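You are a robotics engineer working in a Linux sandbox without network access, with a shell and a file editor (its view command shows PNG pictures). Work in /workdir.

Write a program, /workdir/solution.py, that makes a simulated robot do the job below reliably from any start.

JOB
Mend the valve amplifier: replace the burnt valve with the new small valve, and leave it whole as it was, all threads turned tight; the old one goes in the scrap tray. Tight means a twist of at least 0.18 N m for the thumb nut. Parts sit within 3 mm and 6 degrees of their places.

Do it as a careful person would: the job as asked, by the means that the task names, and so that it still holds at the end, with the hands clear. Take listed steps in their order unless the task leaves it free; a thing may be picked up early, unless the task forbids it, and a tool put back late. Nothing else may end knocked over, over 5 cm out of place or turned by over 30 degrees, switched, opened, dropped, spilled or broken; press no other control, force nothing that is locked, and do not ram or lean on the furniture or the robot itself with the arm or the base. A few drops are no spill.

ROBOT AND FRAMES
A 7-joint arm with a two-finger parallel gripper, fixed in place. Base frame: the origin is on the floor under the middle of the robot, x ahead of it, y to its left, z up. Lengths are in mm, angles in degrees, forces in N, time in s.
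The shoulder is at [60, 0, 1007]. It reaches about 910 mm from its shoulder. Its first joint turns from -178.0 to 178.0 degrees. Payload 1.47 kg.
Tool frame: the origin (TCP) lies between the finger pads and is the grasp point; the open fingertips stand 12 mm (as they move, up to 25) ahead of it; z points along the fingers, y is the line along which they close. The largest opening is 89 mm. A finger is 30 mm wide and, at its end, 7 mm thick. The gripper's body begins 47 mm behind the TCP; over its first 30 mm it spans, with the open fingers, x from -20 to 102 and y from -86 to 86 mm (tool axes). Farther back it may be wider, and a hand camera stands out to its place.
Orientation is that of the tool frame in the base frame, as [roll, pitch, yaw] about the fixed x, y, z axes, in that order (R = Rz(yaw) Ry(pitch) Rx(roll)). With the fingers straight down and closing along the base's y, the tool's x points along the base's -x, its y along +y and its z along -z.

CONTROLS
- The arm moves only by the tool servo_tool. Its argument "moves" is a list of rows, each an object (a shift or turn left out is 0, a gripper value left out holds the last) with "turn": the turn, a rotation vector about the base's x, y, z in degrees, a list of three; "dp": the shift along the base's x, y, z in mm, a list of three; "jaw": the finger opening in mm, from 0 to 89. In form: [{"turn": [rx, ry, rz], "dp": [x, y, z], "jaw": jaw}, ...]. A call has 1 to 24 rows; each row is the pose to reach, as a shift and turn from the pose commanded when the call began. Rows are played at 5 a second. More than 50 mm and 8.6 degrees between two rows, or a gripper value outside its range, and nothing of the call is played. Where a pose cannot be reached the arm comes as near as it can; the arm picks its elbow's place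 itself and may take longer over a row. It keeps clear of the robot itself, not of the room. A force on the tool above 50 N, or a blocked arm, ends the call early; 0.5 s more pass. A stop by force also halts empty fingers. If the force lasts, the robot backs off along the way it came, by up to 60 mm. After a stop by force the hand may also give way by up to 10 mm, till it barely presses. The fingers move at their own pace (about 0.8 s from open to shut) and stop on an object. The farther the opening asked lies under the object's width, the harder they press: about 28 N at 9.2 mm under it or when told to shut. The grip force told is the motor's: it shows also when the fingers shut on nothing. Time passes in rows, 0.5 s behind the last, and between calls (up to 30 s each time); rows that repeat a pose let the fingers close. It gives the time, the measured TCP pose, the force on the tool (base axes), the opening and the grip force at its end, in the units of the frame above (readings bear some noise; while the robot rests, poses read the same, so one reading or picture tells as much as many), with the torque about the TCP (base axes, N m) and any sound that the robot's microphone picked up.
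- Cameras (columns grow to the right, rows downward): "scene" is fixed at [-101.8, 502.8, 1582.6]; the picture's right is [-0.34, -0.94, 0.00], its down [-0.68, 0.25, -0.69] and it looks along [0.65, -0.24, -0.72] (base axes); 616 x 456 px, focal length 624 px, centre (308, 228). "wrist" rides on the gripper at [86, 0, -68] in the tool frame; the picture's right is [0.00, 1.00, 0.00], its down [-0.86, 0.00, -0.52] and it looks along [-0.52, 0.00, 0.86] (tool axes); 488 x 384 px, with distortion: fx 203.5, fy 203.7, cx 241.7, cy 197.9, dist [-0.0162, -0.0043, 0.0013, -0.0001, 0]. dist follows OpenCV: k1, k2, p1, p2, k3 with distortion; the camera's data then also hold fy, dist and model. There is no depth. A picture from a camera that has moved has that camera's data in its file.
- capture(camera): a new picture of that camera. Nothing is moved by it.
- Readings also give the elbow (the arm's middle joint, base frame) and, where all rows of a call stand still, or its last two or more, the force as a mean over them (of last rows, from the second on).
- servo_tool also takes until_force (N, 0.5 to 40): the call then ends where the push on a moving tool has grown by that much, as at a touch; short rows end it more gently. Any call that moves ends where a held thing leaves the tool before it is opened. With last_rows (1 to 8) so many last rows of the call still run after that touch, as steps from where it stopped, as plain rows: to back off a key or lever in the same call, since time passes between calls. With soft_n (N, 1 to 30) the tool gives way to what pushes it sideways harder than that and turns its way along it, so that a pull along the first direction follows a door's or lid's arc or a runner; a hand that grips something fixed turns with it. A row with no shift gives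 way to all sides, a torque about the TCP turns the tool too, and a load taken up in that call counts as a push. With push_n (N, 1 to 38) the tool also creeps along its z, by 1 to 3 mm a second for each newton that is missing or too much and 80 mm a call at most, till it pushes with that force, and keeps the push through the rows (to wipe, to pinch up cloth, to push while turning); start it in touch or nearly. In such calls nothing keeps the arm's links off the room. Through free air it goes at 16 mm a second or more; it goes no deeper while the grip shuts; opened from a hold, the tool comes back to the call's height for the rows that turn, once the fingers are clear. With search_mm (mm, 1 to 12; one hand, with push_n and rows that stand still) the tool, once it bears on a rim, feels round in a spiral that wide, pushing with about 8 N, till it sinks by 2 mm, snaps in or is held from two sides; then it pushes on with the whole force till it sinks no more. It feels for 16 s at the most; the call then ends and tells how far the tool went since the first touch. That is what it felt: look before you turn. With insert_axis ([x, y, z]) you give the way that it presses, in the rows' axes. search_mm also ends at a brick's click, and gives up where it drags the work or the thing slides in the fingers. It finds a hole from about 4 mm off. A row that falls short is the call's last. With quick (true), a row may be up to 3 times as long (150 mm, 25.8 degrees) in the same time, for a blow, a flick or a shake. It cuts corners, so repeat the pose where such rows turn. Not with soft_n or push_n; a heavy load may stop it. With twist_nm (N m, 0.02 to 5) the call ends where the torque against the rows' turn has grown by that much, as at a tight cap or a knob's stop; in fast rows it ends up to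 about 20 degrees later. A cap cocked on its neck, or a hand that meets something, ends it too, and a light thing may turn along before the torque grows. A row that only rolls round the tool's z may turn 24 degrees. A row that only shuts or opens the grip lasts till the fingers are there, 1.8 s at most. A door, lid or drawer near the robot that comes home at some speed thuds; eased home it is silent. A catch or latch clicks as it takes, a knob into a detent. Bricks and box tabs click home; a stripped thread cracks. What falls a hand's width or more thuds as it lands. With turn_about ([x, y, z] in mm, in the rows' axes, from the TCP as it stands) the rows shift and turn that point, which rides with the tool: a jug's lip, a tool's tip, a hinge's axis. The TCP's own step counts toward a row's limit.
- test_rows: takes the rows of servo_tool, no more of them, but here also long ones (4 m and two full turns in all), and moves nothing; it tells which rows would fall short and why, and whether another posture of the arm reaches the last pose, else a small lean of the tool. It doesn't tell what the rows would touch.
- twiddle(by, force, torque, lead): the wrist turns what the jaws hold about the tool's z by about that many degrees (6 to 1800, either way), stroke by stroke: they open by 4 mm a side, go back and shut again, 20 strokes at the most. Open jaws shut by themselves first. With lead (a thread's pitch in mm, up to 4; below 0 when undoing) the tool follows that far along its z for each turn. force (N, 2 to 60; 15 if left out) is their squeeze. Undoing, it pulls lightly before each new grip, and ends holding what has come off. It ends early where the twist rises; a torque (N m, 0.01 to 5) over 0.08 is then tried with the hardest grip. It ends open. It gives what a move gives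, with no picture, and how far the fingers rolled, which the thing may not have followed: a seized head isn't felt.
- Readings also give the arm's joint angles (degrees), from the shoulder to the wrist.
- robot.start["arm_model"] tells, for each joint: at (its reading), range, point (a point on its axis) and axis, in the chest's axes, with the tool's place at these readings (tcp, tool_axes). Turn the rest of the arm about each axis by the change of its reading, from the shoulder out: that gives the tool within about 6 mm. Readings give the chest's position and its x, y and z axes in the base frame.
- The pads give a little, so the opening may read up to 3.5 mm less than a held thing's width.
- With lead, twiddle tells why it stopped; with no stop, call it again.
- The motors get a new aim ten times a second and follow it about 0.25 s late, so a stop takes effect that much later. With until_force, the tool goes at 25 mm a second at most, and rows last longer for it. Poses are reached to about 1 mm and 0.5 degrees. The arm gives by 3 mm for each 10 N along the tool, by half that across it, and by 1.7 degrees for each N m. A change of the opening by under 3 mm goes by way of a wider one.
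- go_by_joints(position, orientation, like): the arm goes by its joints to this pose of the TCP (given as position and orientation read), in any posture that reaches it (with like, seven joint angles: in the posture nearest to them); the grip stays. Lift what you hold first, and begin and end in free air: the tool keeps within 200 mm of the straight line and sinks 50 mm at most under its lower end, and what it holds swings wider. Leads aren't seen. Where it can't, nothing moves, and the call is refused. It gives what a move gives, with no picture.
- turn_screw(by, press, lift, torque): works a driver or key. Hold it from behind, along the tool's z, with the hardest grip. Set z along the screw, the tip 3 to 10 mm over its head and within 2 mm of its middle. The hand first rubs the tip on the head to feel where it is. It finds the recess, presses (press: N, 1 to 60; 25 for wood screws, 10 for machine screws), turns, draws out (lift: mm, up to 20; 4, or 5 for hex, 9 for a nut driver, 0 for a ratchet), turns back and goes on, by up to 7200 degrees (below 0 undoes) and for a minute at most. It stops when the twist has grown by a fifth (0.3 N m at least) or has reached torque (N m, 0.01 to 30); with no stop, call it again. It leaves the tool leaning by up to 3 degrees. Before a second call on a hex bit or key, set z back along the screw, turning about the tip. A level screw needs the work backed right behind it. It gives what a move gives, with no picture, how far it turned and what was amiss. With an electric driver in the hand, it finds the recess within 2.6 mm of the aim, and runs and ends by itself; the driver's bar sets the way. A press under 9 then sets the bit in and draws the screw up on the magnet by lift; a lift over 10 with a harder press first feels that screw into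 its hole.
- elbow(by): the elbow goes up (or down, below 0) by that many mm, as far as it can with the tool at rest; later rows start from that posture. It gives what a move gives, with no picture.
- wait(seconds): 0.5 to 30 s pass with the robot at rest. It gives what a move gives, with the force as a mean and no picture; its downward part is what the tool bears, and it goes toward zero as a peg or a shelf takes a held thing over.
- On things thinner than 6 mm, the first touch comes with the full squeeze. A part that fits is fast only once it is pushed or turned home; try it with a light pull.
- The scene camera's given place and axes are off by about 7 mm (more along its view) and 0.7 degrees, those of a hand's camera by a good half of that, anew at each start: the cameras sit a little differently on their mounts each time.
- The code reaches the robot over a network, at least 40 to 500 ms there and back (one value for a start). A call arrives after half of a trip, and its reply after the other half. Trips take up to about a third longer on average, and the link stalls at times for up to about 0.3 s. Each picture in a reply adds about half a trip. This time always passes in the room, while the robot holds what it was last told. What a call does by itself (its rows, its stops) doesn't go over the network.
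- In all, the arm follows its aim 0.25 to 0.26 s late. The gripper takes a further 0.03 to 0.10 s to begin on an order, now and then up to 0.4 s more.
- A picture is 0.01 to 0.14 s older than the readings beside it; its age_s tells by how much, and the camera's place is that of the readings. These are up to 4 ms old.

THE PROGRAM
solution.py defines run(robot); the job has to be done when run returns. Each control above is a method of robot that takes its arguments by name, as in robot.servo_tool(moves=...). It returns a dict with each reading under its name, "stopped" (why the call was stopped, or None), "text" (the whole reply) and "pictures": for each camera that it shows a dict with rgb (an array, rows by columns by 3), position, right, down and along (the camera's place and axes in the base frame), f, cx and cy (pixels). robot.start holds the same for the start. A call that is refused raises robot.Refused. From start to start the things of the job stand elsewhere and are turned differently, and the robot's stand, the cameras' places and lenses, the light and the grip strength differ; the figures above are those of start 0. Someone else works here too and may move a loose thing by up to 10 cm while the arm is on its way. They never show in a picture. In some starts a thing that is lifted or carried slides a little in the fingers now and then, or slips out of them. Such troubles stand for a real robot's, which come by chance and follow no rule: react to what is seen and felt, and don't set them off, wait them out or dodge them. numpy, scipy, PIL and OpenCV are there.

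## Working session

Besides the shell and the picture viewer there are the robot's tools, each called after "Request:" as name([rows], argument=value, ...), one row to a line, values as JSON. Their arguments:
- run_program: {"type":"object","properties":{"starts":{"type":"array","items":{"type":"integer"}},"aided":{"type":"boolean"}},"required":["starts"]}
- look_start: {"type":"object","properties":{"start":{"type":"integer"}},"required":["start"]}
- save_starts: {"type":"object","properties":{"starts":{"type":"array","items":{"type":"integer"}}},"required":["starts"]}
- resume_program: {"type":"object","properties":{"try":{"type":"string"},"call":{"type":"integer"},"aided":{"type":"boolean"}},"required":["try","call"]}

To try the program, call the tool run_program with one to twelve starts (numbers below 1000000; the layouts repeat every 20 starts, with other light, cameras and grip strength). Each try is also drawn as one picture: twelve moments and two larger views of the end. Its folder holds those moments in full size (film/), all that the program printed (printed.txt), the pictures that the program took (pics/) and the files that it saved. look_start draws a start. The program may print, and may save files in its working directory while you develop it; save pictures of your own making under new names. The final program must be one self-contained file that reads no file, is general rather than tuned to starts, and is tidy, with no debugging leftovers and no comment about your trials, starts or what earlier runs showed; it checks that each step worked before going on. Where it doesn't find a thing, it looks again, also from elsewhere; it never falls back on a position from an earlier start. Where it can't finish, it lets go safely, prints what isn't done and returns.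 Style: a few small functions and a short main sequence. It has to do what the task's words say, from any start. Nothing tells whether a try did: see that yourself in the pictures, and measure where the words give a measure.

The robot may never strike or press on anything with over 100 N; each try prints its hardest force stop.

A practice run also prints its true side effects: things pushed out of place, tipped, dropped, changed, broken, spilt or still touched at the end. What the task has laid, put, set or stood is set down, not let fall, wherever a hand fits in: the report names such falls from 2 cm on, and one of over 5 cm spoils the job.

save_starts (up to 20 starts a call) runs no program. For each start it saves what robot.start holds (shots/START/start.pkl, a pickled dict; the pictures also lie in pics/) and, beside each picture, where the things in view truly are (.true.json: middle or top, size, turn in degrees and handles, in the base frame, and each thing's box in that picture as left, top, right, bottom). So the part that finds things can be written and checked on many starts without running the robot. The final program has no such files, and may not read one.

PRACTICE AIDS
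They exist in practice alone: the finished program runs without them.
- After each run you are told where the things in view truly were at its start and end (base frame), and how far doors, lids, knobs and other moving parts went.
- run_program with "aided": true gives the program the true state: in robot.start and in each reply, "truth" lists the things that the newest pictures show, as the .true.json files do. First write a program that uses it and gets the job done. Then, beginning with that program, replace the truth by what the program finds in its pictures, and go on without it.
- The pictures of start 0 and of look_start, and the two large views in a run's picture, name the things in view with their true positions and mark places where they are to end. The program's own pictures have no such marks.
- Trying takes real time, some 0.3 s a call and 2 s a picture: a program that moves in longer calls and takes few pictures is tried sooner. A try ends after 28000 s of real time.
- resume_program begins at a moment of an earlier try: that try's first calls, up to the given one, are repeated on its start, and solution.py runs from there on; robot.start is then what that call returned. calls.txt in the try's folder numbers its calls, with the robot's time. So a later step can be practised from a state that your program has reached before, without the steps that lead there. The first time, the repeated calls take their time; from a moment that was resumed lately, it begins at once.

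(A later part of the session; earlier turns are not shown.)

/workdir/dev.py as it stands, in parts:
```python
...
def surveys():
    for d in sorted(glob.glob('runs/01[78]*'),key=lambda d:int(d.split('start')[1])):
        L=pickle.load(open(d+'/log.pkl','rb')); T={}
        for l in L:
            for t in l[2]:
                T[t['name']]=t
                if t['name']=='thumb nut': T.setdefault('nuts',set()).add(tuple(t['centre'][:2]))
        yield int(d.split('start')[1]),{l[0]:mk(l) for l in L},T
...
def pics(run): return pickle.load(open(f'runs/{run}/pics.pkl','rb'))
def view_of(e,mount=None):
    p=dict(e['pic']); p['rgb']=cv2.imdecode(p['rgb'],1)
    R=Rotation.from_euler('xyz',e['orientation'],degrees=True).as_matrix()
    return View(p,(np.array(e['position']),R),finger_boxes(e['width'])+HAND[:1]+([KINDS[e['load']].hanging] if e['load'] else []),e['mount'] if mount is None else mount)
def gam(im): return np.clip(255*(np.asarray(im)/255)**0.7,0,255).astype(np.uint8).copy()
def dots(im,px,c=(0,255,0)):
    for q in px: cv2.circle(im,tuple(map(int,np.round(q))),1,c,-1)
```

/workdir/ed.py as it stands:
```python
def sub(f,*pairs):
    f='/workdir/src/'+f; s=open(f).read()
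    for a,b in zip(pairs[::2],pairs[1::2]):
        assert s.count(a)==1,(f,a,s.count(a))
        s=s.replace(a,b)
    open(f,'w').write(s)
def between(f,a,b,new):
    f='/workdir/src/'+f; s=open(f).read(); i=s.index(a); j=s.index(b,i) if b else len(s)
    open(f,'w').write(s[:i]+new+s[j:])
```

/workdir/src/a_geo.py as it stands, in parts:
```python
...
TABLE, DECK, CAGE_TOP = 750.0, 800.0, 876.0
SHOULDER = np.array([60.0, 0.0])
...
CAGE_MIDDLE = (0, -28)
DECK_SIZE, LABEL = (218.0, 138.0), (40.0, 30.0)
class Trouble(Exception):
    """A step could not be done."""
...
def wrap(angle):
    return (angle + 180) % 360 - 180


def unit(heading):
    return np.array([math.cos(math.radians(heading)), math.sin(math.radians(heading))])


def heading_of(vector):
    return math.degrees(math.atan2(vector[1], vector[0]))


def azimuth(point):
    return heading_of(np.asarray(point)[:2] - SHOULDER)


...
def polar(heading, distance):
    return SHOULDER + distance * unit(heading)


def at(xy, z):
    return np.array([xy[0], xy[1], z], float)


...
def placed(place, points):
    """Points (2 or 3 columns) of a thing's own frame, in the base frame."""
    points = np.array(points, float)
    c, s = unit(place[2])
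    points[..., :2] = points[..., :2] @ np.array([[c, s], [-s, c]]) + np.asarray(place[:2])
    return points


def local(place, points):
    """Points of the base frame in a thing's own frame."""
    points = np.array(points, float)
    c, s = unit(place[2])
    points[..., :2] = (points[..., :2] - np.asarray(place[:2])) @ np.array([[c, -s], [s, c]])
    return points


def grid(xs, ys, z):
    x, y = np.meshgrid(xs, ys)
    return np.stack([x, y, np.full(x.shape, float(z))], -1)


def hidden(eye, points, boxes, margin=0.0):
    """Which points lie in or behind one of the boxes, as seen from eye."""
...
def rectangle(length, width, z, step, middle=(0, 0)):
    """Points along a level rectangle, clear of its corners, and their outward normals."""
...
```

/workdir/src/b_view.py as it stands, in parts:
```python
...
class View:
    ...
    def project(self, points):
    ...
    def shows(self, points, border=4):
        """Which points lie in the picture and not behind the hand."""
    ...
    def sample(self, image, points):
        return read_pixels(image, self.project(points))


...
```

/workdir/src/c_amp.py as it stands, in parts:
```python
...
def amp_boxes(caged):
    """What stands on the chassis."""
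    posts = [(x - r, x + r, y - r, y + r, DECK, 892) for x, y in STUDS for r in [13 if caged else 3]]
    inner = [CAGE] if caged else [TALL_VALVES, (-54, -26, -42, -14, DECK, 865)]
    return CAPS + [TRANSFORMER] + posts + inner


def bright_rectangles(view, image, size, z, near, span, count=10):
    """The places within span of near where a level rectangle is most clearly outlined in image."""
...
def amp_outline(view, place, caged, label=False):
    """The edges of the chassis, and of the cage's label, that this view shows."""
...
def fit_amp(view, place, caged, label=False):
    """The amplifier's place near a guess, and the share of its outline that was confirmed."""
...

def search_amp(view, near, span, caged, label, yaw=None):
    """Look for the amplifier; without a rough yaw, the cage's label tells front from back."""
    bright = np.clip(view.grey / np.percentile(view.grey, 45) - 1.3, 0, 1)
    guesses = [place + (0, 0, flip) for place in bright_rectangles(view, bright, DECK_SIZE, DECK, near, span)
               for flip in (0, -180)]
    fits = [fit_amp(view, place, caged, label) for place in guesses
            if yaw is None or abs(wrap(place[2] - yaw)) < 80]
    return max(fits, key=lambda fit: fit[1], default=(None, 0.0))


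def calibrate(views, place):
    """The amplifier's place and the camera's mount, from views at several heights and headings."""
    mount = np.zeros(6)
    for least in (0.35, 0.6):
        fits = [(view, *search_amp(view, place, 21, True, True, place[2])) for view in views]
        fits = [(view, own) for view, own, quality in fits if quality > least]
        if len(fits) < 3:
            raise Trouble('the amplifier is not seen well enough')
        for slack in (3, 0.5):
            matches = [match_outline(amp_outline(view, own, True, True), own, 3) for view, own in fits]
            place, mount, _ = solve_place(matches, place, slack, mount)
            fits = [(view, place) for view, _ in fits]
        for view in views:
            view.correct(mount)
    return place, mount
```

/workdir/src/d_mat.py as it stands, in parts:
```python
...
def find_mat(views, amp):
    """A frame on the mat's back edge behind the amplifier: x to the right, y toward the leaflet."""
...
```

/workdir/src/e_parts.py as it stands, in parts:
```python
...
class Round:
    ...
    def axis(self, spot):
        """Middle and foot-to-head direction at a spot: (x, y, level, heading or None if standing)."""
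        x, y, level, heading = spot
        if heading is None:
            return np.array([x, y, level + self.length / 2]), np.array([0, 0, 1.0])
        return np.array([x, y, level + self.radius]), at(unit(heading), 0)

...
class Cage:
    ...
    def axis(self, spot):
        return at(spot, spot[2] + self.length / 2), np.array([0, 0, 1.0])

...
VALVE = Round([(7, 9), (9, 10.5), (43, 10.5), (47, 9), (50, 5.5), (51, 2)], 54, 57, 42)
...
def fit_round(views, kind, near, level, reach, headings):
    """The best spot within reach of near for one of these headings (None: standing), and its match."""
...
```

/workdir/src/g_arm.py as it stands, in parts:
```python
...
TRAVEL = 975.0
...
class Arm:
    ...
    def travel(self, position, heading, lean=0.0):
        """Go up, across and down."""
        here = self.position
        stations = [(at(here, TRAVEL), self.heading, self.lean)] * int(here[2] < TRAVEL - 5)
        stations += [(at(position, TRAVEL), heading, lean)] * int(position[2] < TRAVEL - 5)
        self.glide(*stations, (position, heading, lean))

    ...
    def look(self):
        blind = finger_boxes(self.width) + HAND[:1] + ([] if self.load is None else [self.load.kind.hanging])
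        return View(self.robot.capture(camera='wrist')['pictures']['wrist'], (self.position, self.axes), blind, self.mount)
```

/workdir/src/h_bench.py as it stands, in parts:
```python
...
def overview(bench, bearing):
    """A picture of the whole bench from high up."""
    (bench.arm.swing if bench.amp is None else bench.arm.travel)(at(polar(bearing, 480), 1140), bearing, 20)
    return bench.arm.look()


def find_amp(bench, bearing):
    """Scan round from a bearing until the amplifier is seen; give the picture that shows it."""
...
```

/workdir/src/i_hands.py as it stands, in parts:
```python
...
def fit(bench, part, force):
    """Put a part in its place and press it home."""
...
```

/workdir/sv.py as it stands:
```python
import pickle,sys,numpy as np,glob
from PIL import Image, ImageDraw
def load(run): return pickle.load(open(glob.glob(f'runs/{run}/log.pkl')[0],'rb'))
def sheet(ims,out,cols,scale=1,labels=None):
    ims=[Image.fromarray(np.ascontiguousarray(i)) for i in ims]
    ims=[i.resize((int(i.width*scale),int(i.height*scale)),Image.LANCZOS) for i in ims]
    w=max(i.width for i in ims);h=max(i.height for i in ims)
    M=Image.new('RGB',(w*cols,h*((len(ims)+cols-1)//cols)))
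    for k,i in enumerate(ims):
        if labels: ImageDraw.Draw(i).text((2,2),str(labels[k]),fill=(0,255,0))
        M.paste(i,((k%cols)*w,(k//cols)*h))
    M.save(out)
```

Request:
run_program(starts=[4,6,24,26,29,1004,1006,1009,1024,1029], aided=true)

```text
start 4: the program ran to its end; ended at 428 s after 195 calls; force stops 0; side effects: none; picture: runs/022_start4/film.png
truly, at the start (base frame, mm): valve amplifier middle [380.0, 437.0, 819.0], turned -45.0 degrees; valve cage middle [360.0, 417.0, 838.0], turned -45.0 degrees; small valve middle [280.0, 611.0, 760.0], turned 112.0 degrees; shield can middle [332.0, 445.0, 833.0], turned -45.0 degrees; thumb nut middle [306.0, 470.0, 884.0], turned -45.0 degrees; thumb nut middle [415.0, 363.0, 884.0], turned -45.0 degrees; scrap top [565.0, 275.0, 754.0], turned -65.0 degrees
truly, at the end (base frame, mm): valve amplifier middle [380.0, 437.0, 819.0], turned -45.0 degrees; valve cage middle [360.0, 417.0, 838.0], turned -45.0 degrees; small valve middle [107.0, 543.0, 760.0], turned 25.0 degrees; thumb nut middle [306.0, 470.0, 884.0], turned -45.0 degrees; thumb nut middle [415.0, 363.0, 884.0], turned -45.0 degrees; scrap top [565.0, 275.0, 754.0], turned -65.0 degrees; valve holder middle [220.0, 582.0, 762.0], turned -69.0 degrees; orange jack plug middle [2.0, 771.0, 757.0], turned -45.0 degrees; orange patch lead middle [-85.0, 718.0, 754.0]; orange jack plug middle [-32.0, 805.0, 757.0], turned -45.0 degrees; amplifier leaflet middle [502.0, 613.0, 883.0], turned -44.0 degrees

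start 6: the program ran to its end; ended at 421 s after 199 calls; force stops 0; side effects: none; picture: runs/022_start6/film.png
truly, at the start (base frame, mm): valve amplifier middle [357.0, -460.0, 819.0], turned -136.0 degrees; valve cage middle [338.0, -440.0, 838.0], turned -136.0 degrees; tall valve middle [338.0, -440.0, 838.0], turned -136.0 degrees; tall valve middle [309.0, -468.0, 838.0], turned -136.0 degrees; small valve middle [592.0, -405.0, 760.0], turned -138.0 degrees; shield can middle [366.0, -412.0, 833.0], turned -136.0 degrees; thumb nut middle [392.0, -387.0, 884.0], turned -136.0 degrees; thumb nut middle [283.0, -493.0, 884.0], turned -136.0 degrees; scrap top [223.0, -711.0, 754.0], turned -164.0 degrees; valve holder middle [543.0, -347.0, 762.0], turned -137.0 degrees; orange patch lead middle [683.0, -20.0, 754.0]
truly, at the end (base frame, mm): valve amplifier middle [357.0, -460.0, 819.0], turned -136.0 degrees; valve cage middle [338.0, -440.0, 838.0], turned -136.0 degrees; small valve middle [166.0, -549.0, 760.0], turned -64.0 degrees; thumb nut middle [392.0, -387.0, 884.0], turned -136.0 degrees; scrap top [223.0, -711.0, 754.0], turned -164.0 degrees; scrap tray middle [223.0, -711.0, 764.0], turned -164.0 degrees; ink pad middle [308.0, -908.0, 758.0], turned -135.0 degrees; amplifier leaflet middle [568.0, -595.0, 883.0], turned -138.0 degrees; valve holder middle [543.0, -347.0, 762.0], turned -137.0 degrees
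truly, parts that move: disc writer lid turns from 0 (shut) to 100 (open) degrees: -0 at the start, -0 to -0 on the way, -0 at the end; disc write button slides from 0 (shut) to 2 (open) mm: -0 at the start, -0 to -0 on the way, -0 at the end

start 24: the program ran to its end; ended at 426 s after 193 calls; force stops 0; side effects: none; picture: runs/022_start24/film.png
truly, at the start (base frame, mm): valve amplifier middle [380.0, 437.0, 819.0], turned -44.0 degrees; valve cage middle [360.0, 417.0, 838.0], turned -44.0 degrees; small valve middle [280.0, 611.0, 760.0], turned 112.0 degrees; shield can middle [332.0, 445.0, 833.0], turned -44.0 degrees; thumb nut middle [306.0, 470.0, 884.0], turned -44.0 degrees; thumb nut middle [414.0, 364.0, 884.0], turned -44.0 degrees; scrap top [565.0, 276.0, 754.0], turned -65.0 degrees; valve holder middle [219.0, 582.0, 762.0], turned -69.0 degrees
truly, at the end (base frame, mm): valve amplifier middle [380.0, 437.0, 819.0], turned -44.0 degrees; valve cage middle [360.0, 417.0, 838.0], turned -44.0 degrees; small valve middle [31.0, 590.0, 760.0], turned 94.0 degrees; shield can middle [332.0, 445.0, 833.0], turned -44.0 degrees; thumb nut middle [306.0, 470.0, 884.0], turned -44.0 degrees; thumb nut middle [414.0, 364.0, 884.0], turned -44.0 degrees; scrap top [565.0, 276.0, 754.0], turned -65.0 degrees; orange patch lead middle [-86.0, 718.0, 754.0]; valve holder middle [219.0, 582.0, 762.0], turned -69.0 degrees
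truly, parts that move: disc write button slides from 0 (shut) to 2 (open) mm: -0 at the start, -0 to -0 on the way, -0 at the end; disc writer lid turns from 0 (shut) to 100 (open) degrees: -0 at the start, -0 to -0 on the way, -0 at the end

start 26: the program ran to its end; ended at 486 s after 188 calls; force stops 0; side effects: none; picture: runs/022_start26/film.png
truly, at the start (base frame, mm): valve amplifier middle [357.0, -460.0, 819.0], turned -136.0 degrees; valve cage middle [338.0, -440.0, 838.0], turned -136.0 degrees; small valve middle [592.0, -405.0, 760.0], turned -138.0 degrees; shield can middle [366.0, -412.0, 833.0], turned -136.0 degrees; thumb nut middle [392.0, -387.0, 884.0], turned -136.0 degrees; thumb nut middle [283.0, -493.0, 884.0], turned -136.0 degrees; scrap top [223.0, -711.0, 754.0], turned -164.0 degrees
truly, at the end (base frame, mm): valve amplifier middle [357.0, -460.0, 819.0], turned -136.0 degrees; small valve middle [627.0, -177.0, 760.0], turned 13.0 degrees; scrap top [223.0, -711.0, 754.0], turned -164.0 degrees; orange jack plug middle [736.0, -108.0, 757.0], turned -135.0 degrees; orange patch lead middle [683.0, -20.0, 754.0]; valve holder middle [543.0, -347.0, 762.0], turned -137.0 degrees; amplifier leaflet middle [568.0, -595.0, 883.0], turned -138.0 degrees
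truly, parts that move: disc write button slides from 0 (shut) to 2 (open) mm: -0 at the start, -0 to -0 on the way, -0 at the end; disc writer lid turns from 0 (shut) to 100 (open) degrees: -0 at the start, -0 to -0 on the way, -0 at the end

start 29: the program ran to its end; ended at 434 s after 198 calls; force stops 0; side effects: none; picture: runs/022_start29/film.png
truly, at the start (base frame, mm): valve amplifier middle [438.0, 403.0, 819.0], turned -55.0 degrees; valve cage middle [415.0, 387.0, 838.0], turned -55.0 degrees; small valve middle [372.0, 530.0, 761.0], turned -57.0 degrees; shield can middle [393.0, 420.0, 833.0], turned -55.0 degrees; thumb nut middle [372.0, 449.0, 884.0], turned -55.0 degrees; thumb nut middle [458.0, 324.0, 884.0], turned -55.0 degrees; scrap top [604.0, 253.0, 754.0], turned -23.0 degrees; valve holder middle [291.0, 515.0, 762.0], turned -58.0 degrees; orange patch lead middle [-15.0, 718.0, 754.0]; orange jack plug middle [72.0, 771.0, 757.0], turned -45.0 degrees
truly, at the end (base frame, mm): valve amplifier middle [438.0, 403.0, 819.0], turned -55.0 degrees; valve cage middle [415.0, 387.0, 838.0], turned -55.0 degrees; small valve middle [120.0, 579.0, 760.0], turned -126.0 degrees; thumb nut middle [372.0, 449.0, 884.0], turned -55.0 degrees; thumb nut middle [458.0, 324.0, 884.0], turned -55.0 degrees; scrap top [604.0, 253.0, 754.0], turned -23.0 degrees; valve holder middle [291.0, 515.0, 762.0], turned -58.0 degrees; orange jack plug middle [72.0, 771.0, 757.0], turned -45.0 degrees; orange patch lead middle [-15.0, 718.0, 754.0]; amplifier leaflet middle [542.0, 621.0, 883.0], turned -47.0 degrees

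start 1004: the program ran to its end; ended at 469 s after 192 calls; force stops 0; side effects: none; picture: runs/022_start1004/film.png
truly, at the start (base frame, mm): valve amplifier middle [380.0, 437.0, 819.0], turned -44.0 degrees; valve cage middle [360.0, 417.0, 838.0], turned -44.0 degrees; small valve middle [280.0, 611.0, 760.0], turned 112.0 degrees; thumb nut middle [306.0, 470.0, 884.0], turned -44.0 degrees; thumb nut middle [414.0, 364.0, 884.0], turned -44.0 degrees; scrap top [565.0, 276.0, 754.0], turned -65.0 degrees; amplifier leaflet middle [502.0, 614.0, 883.0], turned -44.0 degrees; valve holder middle [219.0, 582.0, 762.0], turned -69.0 degrees
truly, at the end (base frame, mm): valve amplifier middle [380.0, 437.0, 819.0], turned -44.0 degrees; valve cage middle [360.0, 417.0, 838.0], turned -44.0 degrees; small valve middle [-22.0, 582.0, 760.0], turned -82.0 degrees; thumb nut middle [306.0, 470.0, 884.0], turned -44.0 degrees; thumb nut middle [414.0, 364.0, 884.0], turned -44.0 degrees; scrap top [565.0, 276.0, 754.0], turned -65.0 degrees; orange patch lead middle [-86.0, 718.0, 754.0]; orange jack plug middle [1.0, 771.0, 757.0], turned -45.0 degrees; orange jack plug middle [-33.0, 805.0, 757.0], turned -45.0 degrees; valve holder middle [219.0, 582.0, 762.0], turned -69.0 degrees
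truly, parts that move: disc write button slides from 0 (shut) to 2 (open) mm: -0 at the start, -0 to -0 on the way, -0 at the end; disc writer lid turns from 0 (shut) to 100 (open) degrees: -0 at the start, -0 to -0 on the way, -0 at the end

start 1006: the program ran to its end; ended at 451 s after 198 calls; force stops 0; side effects: none; picture: runs/022_start1006/film.png
truly, at the start (base frame, mm): valve amplifier middle [357.0, -460.0, 819.0], turned -136.0 degrees; valve cage middle [338.0, -440.0, 838.0], turned -136.0 degrees; small valve middle [592.0, -405.0, 760.0], turned -138.0 degrees; thumb nut middle [392.0, -387.0, 884.0], turned -136.0 degrees; thumb nut middle [283.0, -493.0, 884.0], turned -136.0 degrees; scrap top [223.0, -711.0, 754.0], turned -164.0 degrees
truly, at the end (base frame, mm): valve amplifier middle [357.0, -460.0, 819.0], turned -136.0 degrees; valve cage middle [338.0, -440.0, 838.0], turned -136.0 degrees; small valve middle [524.0, -153.0, 760.0], turned 148.0 degrees; thumb nut middle [283.0, -493.0, 884.0], turned -136.0 degrees; scrap top [223.0, -711.0, 754.0], turned -164.0 degrees; orange patch lead middle [683.0, -20.0, 754.0]; valve holder middle [543.0, -347.0, 762.0], turned -137.0 degrees; orange jack plug middle [736.0, -108.0, 757.0], turned -135.0 degrees; amplifier leaflet middle [568.0, -595.0, 883.0], turned -138.0 degrees
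truly, parts that move: disc write button slides from 0 (shut) to 2 (open) mm: -0 at the start, -0 to -0 on the way, -0 at the end; disc writer lid turns from 0 (shut) to 100 (open) degrees: -0 at the start, -0 to -0 on the way, -0 at the end

start 1009: the program ran to its end; ended at 477 s after 188 calls; force stops 0; side effects: none; picture: runs/022_start1009/film.png
truly, at the start (base frame, mm): valve amplifier middle [439.0, 403.0, 819.0], turned -55.0 degrees; valve cage middle [415.0, 387.0, 838.0], turned -55.0 degrees; small valve middle [372.0, 530.0, 761.0], turned -57.0 degrees; shield can middle [393.0, 420.0, 833.0], turned -55.0 degrees; thumb nut middle [372.0, 449.0, 884.0], turned -55.0 degrees; thumb nut middle [459.0, 324.0, 884.0], turned -55.0 degrees; scrap top [605.0, 253.0, 754.0], turned -23.0 degrees
truly, at the end (base frame, mm): valve amplifier middle [439.0, 403.0, 819.0], turned -55.0 degrees; valve cage middle [415.0, 387.0, 838.0], turned -55.0 degrees; small valve middle [30.0, 595.0, 760.0], turned 3.0 degrees; thumb nut middle [372.0, 449.0, 884.0], turned -55.0 degrees; thumb nut middle [459.0, 324.0, 884.0], turned -55.0 degrees; scrap top [605.0, 253.0, 754.0], turned -23.0 degrees; orange patch lead middle [-15.0, 718.0, 754.0]; orange jack plug middle [72.0, 771.0, 757.0], turned -45.0 degrees; orange jack plug middle [39.0, 805.0, 757.0], turned -45.0 degrees; valve holder middle [292.0, 515.0, 762.0], turned -58.0 degrees

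start 1024: the program ran to its end; ended at 445 s after 188 calls; force stops 0; side effects: none; picture: runs/022_start1024/film.png
truly, at the start (base frame, mm): valve amplifier middle [380.0, 437.0, 819.0], turned -44.0 degrees; valve cage middle [360.0, 417.0, 838.0], turned -44.0 degrees; tall valve middle [360.0, 417.0, 838.0], turned -44.0 degrees; tall valve middle [389.0, 389.0, 838.0], turned -44.0 degrees; small valve middle [280.0, 611.0, 760.0], turned 112.0 degrees; shield can middle [332.0, 445.0, 833.0], turned -44.0 degrees; thumb nut middle [306.0, 470.0, 884.0], turned -44.0 degrees; thumb nut middle [414.0, 364.0, 884.0], turned -44.0 degrees; scrap top [565.0, 276.0, 754.0], turned -65.0 degrees
truly, at the end (base frame, mm): valve amplifier middle [380.0, 437.0, 819.0], turned -44.0 degrees; valve cage middle [360.0, 417.0, 838.0], turned -44.0 degrees; small valve middle [19.0, 518.0, 760.0], turned -56.0 degrees; thumb nut middle [306.0, 470.0, 884.0], turned -44.0 degrees; thumb nut middle [414.0, 364.0, 884.0], turned -44.0 degrees; valve holder middle [219.0, 582.0, 762.0], turned -69.0 degrees

start 1029: the program ran to its end; ended at 70 s after 33 calls; force stops 0; side effects: none; picture: runs/022_start1029/film.png
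truly, at the start (base frame, mm): valve amplifier middle [438.0, 403.0, 819.0], turned -55.0 degrees; valve cage middle [415.0, 387.0, 838.0], turned -55.0 degrees; tall valve middle [415.0, 387.0, 838.0], turned -55.0 degrees; tall valve middle [438.0, 354.0, 838.0], turned -55.0 degrees; small valve middle [372.0, 530.0, 761.0], turned -57.0 degrees; shield can middle [393.0, 420.0, 833.0], turned -55.0 degrees; thumb nut middle [372.0, 449.0, 884.0], turned -55.0 degrees; thumb nut middle [458.0, 324.0, 884.0], turned -55.0 degrees; scrap top [604.0, 253.0, 754.0], turned -23.0 degrees; scrap tray middle [604.0, 253.0, 764.0], turned -23.0 degrees
truly, at the end (base frame, mm): valve amplifier middle [438.0, 403.0, 819.0], turned -55.0 degrees; valve cage middle [415.0, 387.0, 838.0], turned -55.0 degrees; small valve middle [372.0, 530.0, 761.0], turned -57.0 degrees; shield can middle [393.0, 420.0, 833.0], turned -55.0 degrees; thumb nut middle [372.0, 449.0, 884.0], turned -55.0 degrees; thumb nut middle [458.0, 324.0, 884.0], turned -55.0 degrees; scrap top [604.0, 253.0, 754.0], turned -23.0 degrees; ink pad middle [873.0, 343.0, 758.0], turned -45.0 degrees; scrap tray middle [604.0, 253.0, 764.0], turned -23.0 degrees; white disc case lid middle [989.0, 509.0, 759.0], turned to -0.0 degrees (shut 0.0, open 170.0); amplifier leaflet middle [542.0, 621.0, 883.0], turned -47.0 degrees; disc case middle [996.0, 515.0, 754.0], turned -48.0 degrees; black disc case lid middle [841.0, 658.0, 759.0], turned to -0.0 degrees (shut 0.0, open 170.0); blank disc middle [841.0, 658.0, 755.0], turned -25.0 degrees; disc case middle [846.0, 664.0, 754.0], turned -41.0 degrees
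truly, parts that move: white disc case lid turns from 0 (shut) to 170 (open) degrees: -0 at the start, -0 to -0 on the way, -0 at the end; black disc case lid turns from 0 (shut) to 170 (open) degrees: -0 at the start, -0 to -0 on the way, -0 at the end
Trouble: the amplifier is not seen well enough.
Trouble: the amplifier is not seen well enough.
Trouble: the amplifier is not seen well enough.
^^^^^^
  File "solution.py", line 1233, in attempt
    return step(bench, *arguments)
  File "solution.py", line 873, in survey
    bench.amp, arm.mount = calibrate(views, bench.amp)
                           ~~~~~~~~~^^^^^^^^^^^^^^^^^^
  File "solution.py", line 317, in calibrate
    raise Trouble('the amplifier is not seen well enough')
<run_path>.Trouble: the amplifier is not seen well enough
```

```bash
cd /workdir; mv src/y_data.py y_data.py; grep -h "TROUBLE" runs/022*/log.txt | sort | uniq -c; cat > t12.py <<'E'
from dev import *
ims=[];lab=[]
P=pics('022_start1029')
for i,e in enumerate(P[:6]):
    v=view_of(e); A=[t for t in e['truth'] if t['name']=='valve amplifier'][0]; tp=np.array([*A['centre'][:2],A['yaw']])
    pl,q=search_amp(v,tp,21,True,True,tp[2]); pl2,q2=fit_amp(v,tp,True,True); sg=amp_outline(v,pl,True,True)
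    print(i,e['where'],e['amp'],np.round(pl-tp,1),round(q,2),np.round(pl2-tp,1),round(q2,2))
    im=gam(v.rgb); dots(im,v.project(placed(pl,sg[1]))); ims.append(im); lab.append(i)
sheet(ims,'view/a.png',3,1,lab)
E
python3 t12.py
```

```text
      3   # TROUBLE the amplifier is not seen well enough
0 survey>find_amp>overview>look None [-2.3  1.2 -0.1] 0.64 [-2.4  1.3 -0.1] 0.62
1 survey>look [743.18832518 359.78816603 135.25327762] [49.7 33.1  0. ] 0.38 [0. 0. 0.] 0.0
2 survey>look [743.18832518 359.78816603 135.25327762] [-6.  6. -8.] 0.0 [0. 0. 0.] 0.0
3 survey>look [743.18832518 359.78816603 135.25327762] [-6.  0. -5.] 0.0 [0. 0. 0.] 0.0
4 survey>look [743.18832518 359.78816603 135.25327762] [21. 21. 61.] 0.0 [0. 0. 0.] 0.0
5 survey>find_amp>overview>look [743.18832518 359.78816603 135.25327762] [-4.5  4.  -0.1] 0.6 [-2.8  1.7 -0.1] 0.59
```

View /workdir/view/a.png

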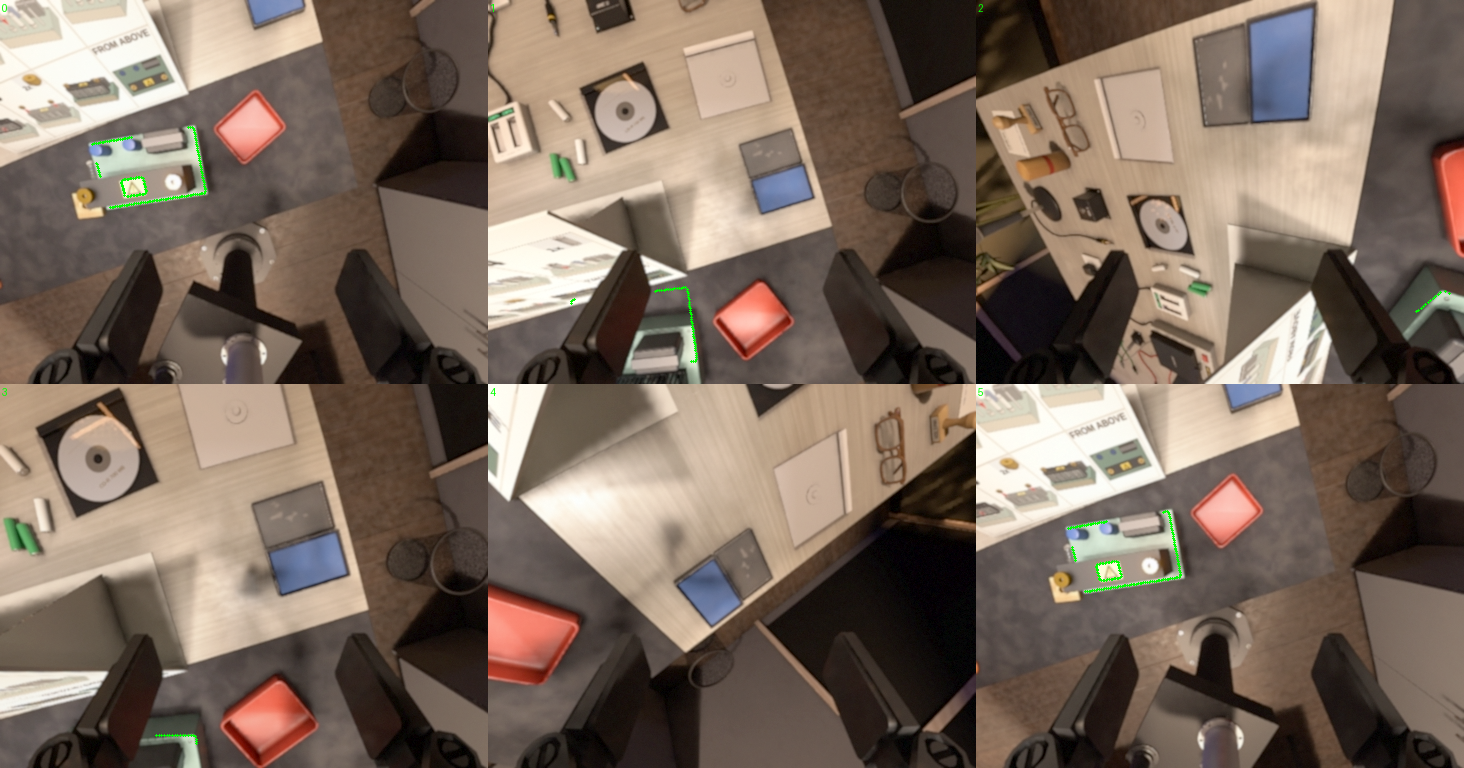

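```bash
cd /workdir; cat > t12.py <<'E'
from dev import *
def allover():
    for s,V,T in surveys():
        A=T['valve amplifier']
        for k in ('over','right','left20'): yield f'{s}{k}',V[k],np.array([*A['centre'][:2],A['yaw']])
    for d in sorted(glob.glob('runs/02[12]*')):
        for e in pics(d[5:])[:2]:
            A=[t for t in e['truth'] if t['name']=='valve amplifier']
            if 'overview' in e['where'] and A: yield d[5:],view_of(e,np.zeros(6)),np.array([*A[0]['centre'][:2],A[0]['yaw']])
def green(view,place):
    pts=grid(np.arange(-104,105,6),np.arange(-64,65,6),DECK).reshape(-1,3)
    pts=placed(place,pts[~hidden(local(place,view.eye),pts,amp_boxes(True),3)]); pts=pts[view.shows(pts)]
    if len(pts)<10: return -1
    c=np.log(view.sample(view.rgb,pts)+10); m=np.median(np.log(view.rgb.reshape(-1,3)+10)@[-1,1,0])
    return np.percentile(c[:,1]-c[:,0],60)-m
for name,view,tp in allover():
    if 'left' in name or 'right' in name: continue
    near=polar(heading_of(view.tool[0][:2]-SHOULDER),520)
    bright = np.clip(view.grey / np.percentile(view.grey, 45) - 1.3, 0, 1)
    G=[p+(0,0,f) for p in bright_rectangles(view, bright, DECK_SIZE, DECK, near, 300) for f in (0,-180)]
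    R=[]
    for g in G:
        p,q=fit_amp(view,g,True,True); n=len(amp_outline(view,p,True,True)[1])
        R.append((np.linalg.norm((p-tp)[:2])<20 and abs(wrap(p[2]-tp[2]))<10,np.linalg.norm((p-tp)[:2])<30,q,n,green(view,p)))
    f=lambda L:'q%.2f n%d g%.2f'%max(L,key=lambda r:r[2])[2:] if L else None
    print(name,'true',f([r for r in R if r[0]]),'| flipped',f([r for r in R if r[1] and not r[0]]),'| false',f([r for r in R if not r[1]]))
E
python3 t12.py
```

```text
0over true q0.96 n137 g0.20 | flipped q0.61 n102 g0.07 | false q0.66 n83 g0.10
1over true q0.99 n101 g0.19 | flipped q0.51 n136 g0.06 | false q0.69 n88 g0.02
2over true q1.00 n135 g0.22 | flipped q0.42 n163 g0.21 | false q0.83 n63 g0.08
3over true q0.96 n142 g0.19 | flipped q0.56 n117 g0.08 | false q0.92 n65 g0.10
4over true q1.00 n153 g0.19 | flipped q0.48 n171 g0.19 | false q0.57 n115 g0.16
5over true q0.93 n112 g0.17 | flipped q0.55 n135 g0.06 | false q0.39 n94 g0.10
6over true q1.00 n151 g0.19 | flipped q0.50 n169 g0.18 | false q0.55 n115 g0.10
7over true q0.98 n82 g0.22 | flipped q0.47 n91 g0.09 | false q0.77 n62 g0.15
8over true q0.96 n138 g0.20 | flipped q0.32 n148 g0.16 | false q0.40 n23 g-0.00
9over true q1.00 n135 g0.20 | flipped q0.45 n163 g0.19 | false q0.59 n94 g0.03
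10over true q0.90 n135 g0.18 | flipped q0.32 n101 g0.18 | false q0.72 n79 g0.18
11over true q1.00 n106 g0.19 | flipped q0.40 n152 g0.08 | false q0.52 n117 g0.16
12over true q1.00 n99 g0.24 | flipped q0.18 n89 g0.23 | false q0.45 n87 g0.18
13over true q1.00 n99 g0.23 | flipped q0.45 n87 g0.14 | false q0.36 n121 g0.09
14over true q1.00 n98 g0.22 | flipped q0.51 n93 g0.13 | false q0.31 n82 g0.15
15over true q0.99 n135 g0.21 | flipped q0.49 n144 g0.20 | false q0.76 n87 g0.15
16over true q1.00 n98 g0.19 | flipped q0.67 n151 g0.07 | false q0.61 n96 g0.14
17over true q1.00 n100 g0.18 | flipped q0.59 n135 g0.07 | false q0.50 n101 g0.18
18over true q1.00 n153 g0.19 | flipped q0.48 n170 g0.18 | false q0.55 n115 g0.17
19over true q1.00 n110 g0.19 | flipped q0.71 n153 g0.08 | false q0.75 n92 g0.09
24over true q1.00 n153 g0.16 | flipped q0.54 n159 g0.16 | false q0.54 n114 g0.01
26over true q1.00 n153 g0.18 | flipped q0.49 n171 g0.18 | false q0.51 n120 g0.09
021_start0 true q1.00 n63 g0.25 | flipped q0.00 n54 g0.13 | false q0.38 n91 g-0.48
021_start0 true q0.95 n137 g0.20 | flipped q0.63 n102 g0.07 | false q0.63 n83 g0.09
021_start12 true q0.85 n158 g0.25 | flipped q0.00 n140 g0.10 | false q0.59 n67 g0.07
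021_start12 true q1.00 n98 g0.24 | flipped q0.24 n94 g0.09 | false q0.31 n88 g0.09
021_start9 true q1.00 n152 g0.23 | flipped q0.59 n123 g0.08 | false q0.58 n118 g0.23
021_start9 true q1.00 n135 g0.20 | flipped q0.50 n153 g0.19 | false q0.52 n106 g0.17
022_start1004 true q1.00 n152 g0.18 | flipped q0.69 n153 g0.06 | false q0.56 n115 g0.16
022_start1006 true q1.00 n155 g0.22 | flipped q0.63 n119 g0.08 | false q0.68 n87 g0.05
022_start1006 true q1.00 n135 g0.19 | flipped q0.51 n99 g0.07 | false q0.59 n111 g0.08
022_start1009 true q1.00 n118 g0.23 | flipped q0.55 n87 g0.07 | false q0.61 n119 g0.24
022_start1009 true q0.99 n135 g0.21 | flipped q0.50 n153 g0.20 | false q0.50 n121 g0.14
022_start1024 true q1.00 n155 g0.23 | flipped q0.60 n124 g0.12 | false q0.69 n54 g0.01
022_start1024 true q1.00 n153 g0.17 | flipped q0.50 n170 g0.17 | false q0.53 n116 g0.16
022_start1029 true q0.60 n167 g0.24 | flipped q0.58 n124 g0.13 | false q0.68 n98 g0.03
022_start24 true q1.00 n153 g0.20 | flipped q0.59 n122 g0.06 | false q0.64 n117 g0.15
022_start24 true q1.00 n153 g0.16 | flipped q0.56 n158 g0.16 | false q0.54 n114 g0.01
022_start26 true q1.00 n155 g0.20 | flipped q0.48 n154 g0.19 | false q0.53 n100 g0.09
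022_start29 true q1.00 n154 g0.23 | flipped q0.61 n122 g0.08 | false q0.58 n120 g0.23
022_start29 true q1.00 n153 g0.19 | flipped q0.68 n98 g0.08 | false q0.54 n160 g0.19
022_start4 true q1.00 n119 g0.23 | flipped q0.60 n120 g0.23 | false q0.56 n109 g0.04
022_start4 true q1.00 n153 g0.19 | flipped q0.48 n170 g0.19 | false q0.56 n159 g0.19
022_start6 true q1.00 n169 g0.22 | flipped q0.67 n171 g0.08 | false q0.71 n115 g0.18
022_start6 true q1.00 n151 g0.19 | flipped q0.47 n169 g0.18 | false q0.56 n159 g0.18
```

```bash
cd /workdir; python3 - <<'E'
from ed import *
between('c_amp.py','def search_amp','def calibrate','''def amp_colours(view, place, caged):
    """How well the colours bear out a place: a green deck and, on the cage, a bright label."""
    deck = grid(np.arange(-104, 105, 6), np.arange(-64, 65, 6), DECK).reshape(-1, 3)
    deck = placed(place, deck[~hidden(local(place, view.eye), deck, amp_boxes(caged), 3)])
    green = np.log((view.rgb[..., 1] + 10) / (view.rgb[..., 0] + 10))
    share = np.mean((view.sample(green, deck) > np.median(green) + 0.08) & view.shows(deck))
    if not caged:
        return share
    label, top = (view.sample(view.rgb[..., 0], placed(place, rectangle(*size, CAGE_TOP, 3, CAGE_MIDDLE)[0]))
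                  for size in ((32, 22), (56, 42)))
    return share * np.clip(np.log((np.median(label) + 10) / (np.median(top) + 10)) / 0.25, 0, 1)


def search_amp(view, near, span, caged, yaw=None):
    """The likeliest place of the amplifier and its score; a rough yaw or the label tells front from back."""
    bright = np.clip(view.grey / np.percentile(view.grey, 45) - 1.3, 0, 1)
    guesses = [place + (0, 0, flip) for place in bright_rectangles(view, bright, DECK_SIZE, DECK, near, span)
               for flip in (0, -180)]
    fits = [fit_amp(view, place, caged, caged) for place in guesses
            if yaw is None or abs(wrap(place[2] - yaw)) < 80]
    fits = [(place, quality * amp_colours(view, place, caged)) for place, quality in fits]
    return max(fits, key=lambda fit: fit[1], default=(None, 0.0))


''')
sub('c_amp.py',"search_amp(view, place, 21, True, True, place[2])","search_amp(view, place, 21, True, place[2])","for least in (0.35, 0.6):","for least in (0.25, 0.45):")
s=open('t12.py').read()
s=s.replace("q,n,green(view,p)))","q*amp_colours(view,p,True),n,amp_colours(view,p,True)))")
s=s.replace("if 'left' in name or 'right' in name: continue","if 'left' in name: continue")
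s=s[:s.index("    f=lambda")]+"""    f=lambda L:max([r[2] for r in L],default=0)
    O.append((name,f([r for r in R if r[0]]),f([r for r in R if r[1] and not r[0]]),f([r for r in R if not r[1]])))
print('true',['%s %.2f'%o[:2] for o in sorted(O,key=lambda o:o[1])[:14]])
print('flip',['%s %.2f'%(o[0],o[2]) for o in sorted(O,key=lambda o:-o[2])[:6]])
print('false',['%s %.2f/%.2f'%(o[0],o[3],o[1]) for o in sorted(O,key=lambda o:-o[3])[:8]])
"""
s=s.replace("for name,view,tp in","O=[]\nfor name,view,tp in")
open('t12.py','w').write(s)
E
python3 t12.py
```

```text
true ['5right 0.00', '8right 0.00', '11right 0.00', '19right 0.00', '12right 0.49', '022_start1029 0.60', '16right 0.63', '14right 0.73', '13right 0.73', '10right 0.74', '3right 0.79', '9right 0.79', '10over 0.84', '021_start12 0.85']
flip ['13right 0.64', '4right 0.50', '1right 0.48', '9right 0.34', '26right 0.33', '6right 0.30']
false ['022_start6 0.45/1.00', '16over 0.36/1.00', '10right 0.35/0.74', '26right 0.35/0.98', '6right 0.34/0.93', '11over 0.33/1.00', '15right 0.32/0.92', '3over 0.31/0.96']
```

```bash
cd /workdir; python3 - <<'E'
from ed import *
between('h_bench.py','def find_amp','def sweep','''def find_amp(bench, bearing):
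    """Scan round from a bearing until the amplifier is seen straight ahead; give that picture."""
    caged = bench.cage.fitted
    for aim in bearing + np.array([0, 30, -30, 60, -60, 100, -100, 140, -140]):
        for _ in range(3 * (abs(aim) < 170)):
            view = overview(bench, aim)
            place, score = search_amp(view, polar(aim, 520), 300, caged, None if caged else bench.amp[2])
            if score < 0.3:
                break
            if score > 0.55 and abs(azimuth(place) - aim) < 10:
                bench.amp = place
                return view
            aim = azimuth(place)
    raise Trouble('the amplifier is not to be seen')


def survey(bench):
    """Find the amplifier, calibrate the hand's camera on it and map the mat."""
    arm, scene = bench.arm, bench.arm.robot.start['pictures']['scene']
    eye, along = np.array(scene['position']), np.array(scene['along'])
    views = [find_amp(bench, azimuth(eye + along * (DECK - eye[2]) / along[2]))]
    for height, roll in ((1060, 0), (TRAVEL, -80), (TRAVEL, 0), (TRAVEL, 80)):
        arm.travel(at(placed(bench.amp, CAGE_MIDDLE), height), azimuth(bench.amp) + roll)
        views.append(arm.look())
    bench.amp, arm.mount = calibrate(views, bench.amp)
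    bench.mat = find_mat(views, bench.amp)
    return views[0]


''')
E
cat > t13.py <<'E'
from dev import *
D=[]
for d in sorted(glob.glob('runs/022*')):
    P=pics(d[5:]); last=None
    for i,e in enumerate(P):
        tv=[t for t in e['truth'] if t['name']=='small valve']
        if not tv or e['load'] or e['position'][2]>930 or tv[0]['tilt']<80: continue
        tv=tv[0]; v=view_of(e); c=np.array(tv['centre'],float)
        if np.linalg.norm(c[:2]-e['position'][:2])>40: continue
        sp,m=fit_round([v],VALVE,c[:2],750,6,[tv['yaw']+90,tv['yaw']-90])
        mid,ax=VALVE.axis(sp); mid=mid+2*ax
        a=at(unit(tv['yaw']+(-90 if int(d.split('start')[1])%20==4 else 90)),0); a=ax*np.sign(ax@a)
        side=np.cross(v.eye-mid,a); side/=np.linalg.norm(side)
        Q=mid+np.arange(-34,34.1,0.5)[None,:,None]*a+np.arange(-15,15.1,0.5)[:,None,None]*side
        D.append(dict(run=d[5:],i=i,c=tuple(c),z=e['position'][2],m=m,patch=v.sample(v.rgb,Q),off=mid-c))
pickle.dump(D,open('dome.pkl','wb')); print(len(D),np.percentile([x['m'] for x in D],[0,5,25,50]))
ims=[np.clip(255*(x['patch']/(2.6*np.median(x['patch'][20:40,55:80])))**0.9,0,255).astype(np.uint8) for x in D[::3]]
sheet(ims,'view/a.png',10,1,[f"{3*k} {int(x['z'])}" for k,x in enumerate(D[::3])])
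E
python3 t13.py
```

```text
282 [0.41212749 0.46398284 0.52556697 0.56134869]
```

View /workdir/view/a.png

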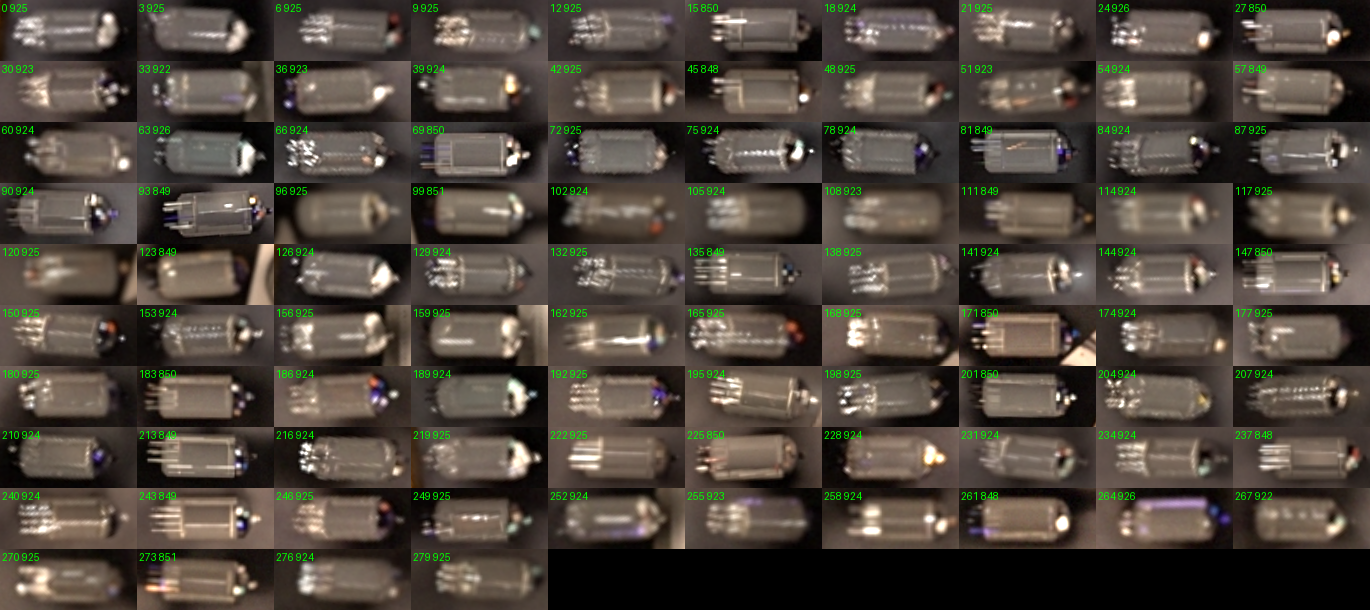

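```bash
cd /workdir; cat > t14.py <<'E'
import pickle,numpy as np,itertools
from scipy import ndimage
from scipy.optimize import minimize
D=pickle.load(open('dome.pkl','rb'))
A=np.arange(-34,34.1,0.5); B=np.arange(-15,15.1,0.5)
def maps(x):
    p=np.log(x['patch']+10); g=np.log(x['patch'].mean(2)+10)
    body=np.median(g[np.abs(B)<=7][:,np.abs(A)<=7]); gy,gx=np.gradient(g)
    t=p-g[...,None]; t=np.linalg.norm(t-np.median(t[np.abs(B)<=7][:,np.abs(A)<=7].reshape(-1,3),0),axis=-1)
    return dict(hi=np.maximum(g-body,0),lo=np.maximum(body-g,0),ga=np.abs(gx),gc=np.abs(gy),tint=t,dev=np.abs(g-body))
names=[];X=[]
bins=[(6,13),(9,16),(13,20),(16,23),(20,27),(24,31),(8,24),(10,20)]; bands=[(0,3),(0,6),(3.5,7),(7,9)]
for x in D:
    M=maps(x); r=[];names=[]
    for k,m in M.items():
        for a0,a1 in bins:
            for b0,b1 in bands:
                rows=m[(np.abs(B)>=b0)&(np.abs(B)<=b1)]
                r.append(rows[:,(A>=a0)&(A<=a1)].mean()-rows[:,(-A>=a0)&(-A<=a1)].mean()); names.append(f'{k} a{a0}-{a1} b{b0}-{b1}')
    X.append(r)
X=np.array(X); sd=np.sqrt((X**2).mean(0)); Z=X/sd
key=[(x['run'],x['c']) for x in D]; far=np.array([x['z']>900 for x in D])
def fit(cols,idx=slice(None)):
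    Y=Z[idx][:,cols]; r=minimize(lambda w:np.logaddexp(0,-Y@w).mean()+0.003*w@w,np.zeros(len(cols))); return r.x,r.fun
cols=[]
for k in range(5):
    best=min(range(Z.shape[1]),key=lambda c:fit(cols+[c])[1]); cols.append(best); w,l=fit(cols); s=Z[:,cols]@w
    G={}
    for kk,v,f in zip(key,s,far):
        if f: G.setdefault(kk,[]).append(v)
    print([names[c] for c in cols],np.round(w/sd[cols],1),'loss %.3f'%l,'wrong far',(s[far]<0).sum(),'/',far.sum(),'near',(s[~far]<0).sum(),'pairs min',np.round(sorted(np.mean(v[:2]) for v in G.values())[:4],1))
E
python3 t14.py
```

```text
['lo a9-16 b0-6'] [19.3] loss 0.495 wrong far 43 / 219 near 6 pairs min [-0.5 -0.5 -0.4 -0.3]
['lo a9-16 b0-6', 'gc a8-24 b3.5-7'] [ 21. -33.] loss 0.371 wrong far 28 / 219 near 10 pairs min [-0.4 -0.4 -0.4 -0. ]
['lo a9-16 b0-6', 'gc a8-24 b3.5-7', 'ga a13-20 b0-3'] [  8.6 -63.2  33.6] loss 0.231 wrong far 18 / 219 near 0 pairs min [-1.  -0.2  0.2  0.3]
['lo a9-16 b0-6', 'gc a8-24 b3.5-7', 'ga a13-20 b0-3', 'tint a16-23 b7-9'] [  6.6 -66.4  30.7  22.2] loss 0.206 wrong far 8 / 219 near 3 pairs min [-0.2 -0.   0.5  0.6]
['lo a9-16 b0-6', 'gc a8-24 b3.5-7', 'ga a13-20 b0-3', 'tint a16-23 b7-9', 'ga a6-13 b7-9'] [  8.2 -57.4  32.2  27.6 -44.7] loss 0.186 wrong far 10 / 219 near 2 pairs min [0.1 0.2 0.2 0.9]
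```

```bash
cd /workdir; cat > t15.py <<'E'
exec(open('t14.py').read().split('names=[];X=[]')[0])
key=[(x['run'],x['c']) for x in D]; far=np.array([x['z']>900 for x in D])
def feats(x,a0,a1,b1,c,sm):
    p=np.log(x['patch']+10); g=p.mean(2)
    g=ndimage.gaussian_filter(g,sm) if sm else g
    body=np.median(g[np.abs(B)<=7][:,np.abs(A)<=7]); gy,gx=np.abs(np.gradient(g))
    t=p-p.mean(2,keepdims=True); t=np.linalg.norm(t-np.median(t[np.abs(B)<=7][:,np.abs(A)<=7].reshape(-1,3),0),axis=-1)
    M=[(gx-gy)/(gx+gy+c),np.minimum(np.maximum(body-g,0),0.3),np.minimum(t,0.2),np.minimum(np.abs(g-body),0.4)]
    z=(np.abs(B)<=b1)[:,None]*(np.sign(A)*((np.abs(A)>=a0)&(np.abs(A)<=a1)))
    return [(m*z).sum()/np.abs(z).sum()*2 for m in M]
res=[]
for a0,a1,b1,c,sm in itertools.product((8,11),(18,21,25),(6,8),(0.02,0.08),(0,1.5)):
    X=np.array([feats(x,a0,a1,b1,c,sm) for x in D]); sd=np.sqrt((X**2).mean(0)); Z=X/sd
    for cols in ([0],[0,1],[0,2],[0,3],[0,1,2],[0,1,2,3]):
        Y=Z[:,cols]; r=minimize(lambda w:np.logaddexp(0,-Y@w).mean()+0.003*w@w,np.zeros(len(cols))); s=Y@r.x
        G={}
        for kk,v,f in zip(key,s,far):
            if f: G.setdefault(kk,[]).append(v)
        res.append((len(cols),round(r.fun,3),(a0,a1,b1,c,sm),cols,np.round(r.x/sd[cols],1),int((s[far]<0).sum()),int((s[~far]<0).sum()),np.round(sorted(np.mean(v[:2]) for v in G.values())[:4],1)))
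for n in (1,2,3,4):
    for r in sorted([r for r in res if r[0]==n],key=lambda r:r[1])[:3]: print(*r)
E
python3 t15.py
```

```text
1 0.279 (11, 21, 8, 0.08, 0) [0] [21.7] 24 5 [-1.1 -0.5 -0.1  0.1]
1 0.293 (11, 25, 8, 0.08, 0) [0] [22.7] 25 3 [-1.5 -1.4 -0.8 -0.2]
1 0.311 (8, 25, 8, 0.08, 0) [0] [25.2] 33 3 [-1.6 -0.9 -0.4 -0.4]
2 0.272 (11, 21, 8, 0.08, 0) [0, 1] [20.1  4.3] 21 3 [-0.6 -0.5  0.1  0.2]
2 0.274 (11, 21, 8, 0.08, 0) [0, 3] [22.4 -2.3] 21 5 [-1.1 -0.4 -0.3  0.2]
2 0.277 (11, 21, 8, 0.08, 0) [0, 2] [21.2  4.5] 26 4 [-1.  -0.6 -0.1  0.2]
3 0.272 (11, 21, 8, 0.08, 0) [0, 1, 2] [20.1  4.2  1.1] 20 3 [-0.6 -0.5  0.2  0.2]
3 0.287 (11, 25, 8, 0.08, 0) [0, 1, 2] [21.7  0.2 10.3] 26 3 [-1.3 -1.2 -0.6 -0.4]
3 0.3 (11, 18, 8, 0.08, 0) [0, 1, 2] [16.  10.3 -4.3] 28 3 [-0.7 -0.5 -0.3 -0.1]
4 0.255 (11, 21, 8, 0.08, 0) [0, 1, 2, 3] [20.1  5.4 14.8 -6.1] 20 4 [-0.4 -0.   0.1  0.4]
4 0.272 (11, 18, 8, 0.08, 0) [0, 1, 2, 3] [16.  10.5 14.6 -7.3] 25 2 [-0.7 -0.4 -0.3 -0.3]
4 0.275 (11, 25, 8, 0.08, 0) [0, 1, 2, 3] [20.7  3.2 21.7 -6. ] 23 3 [-1.6 -0.6 -0.5 -0.2]
```

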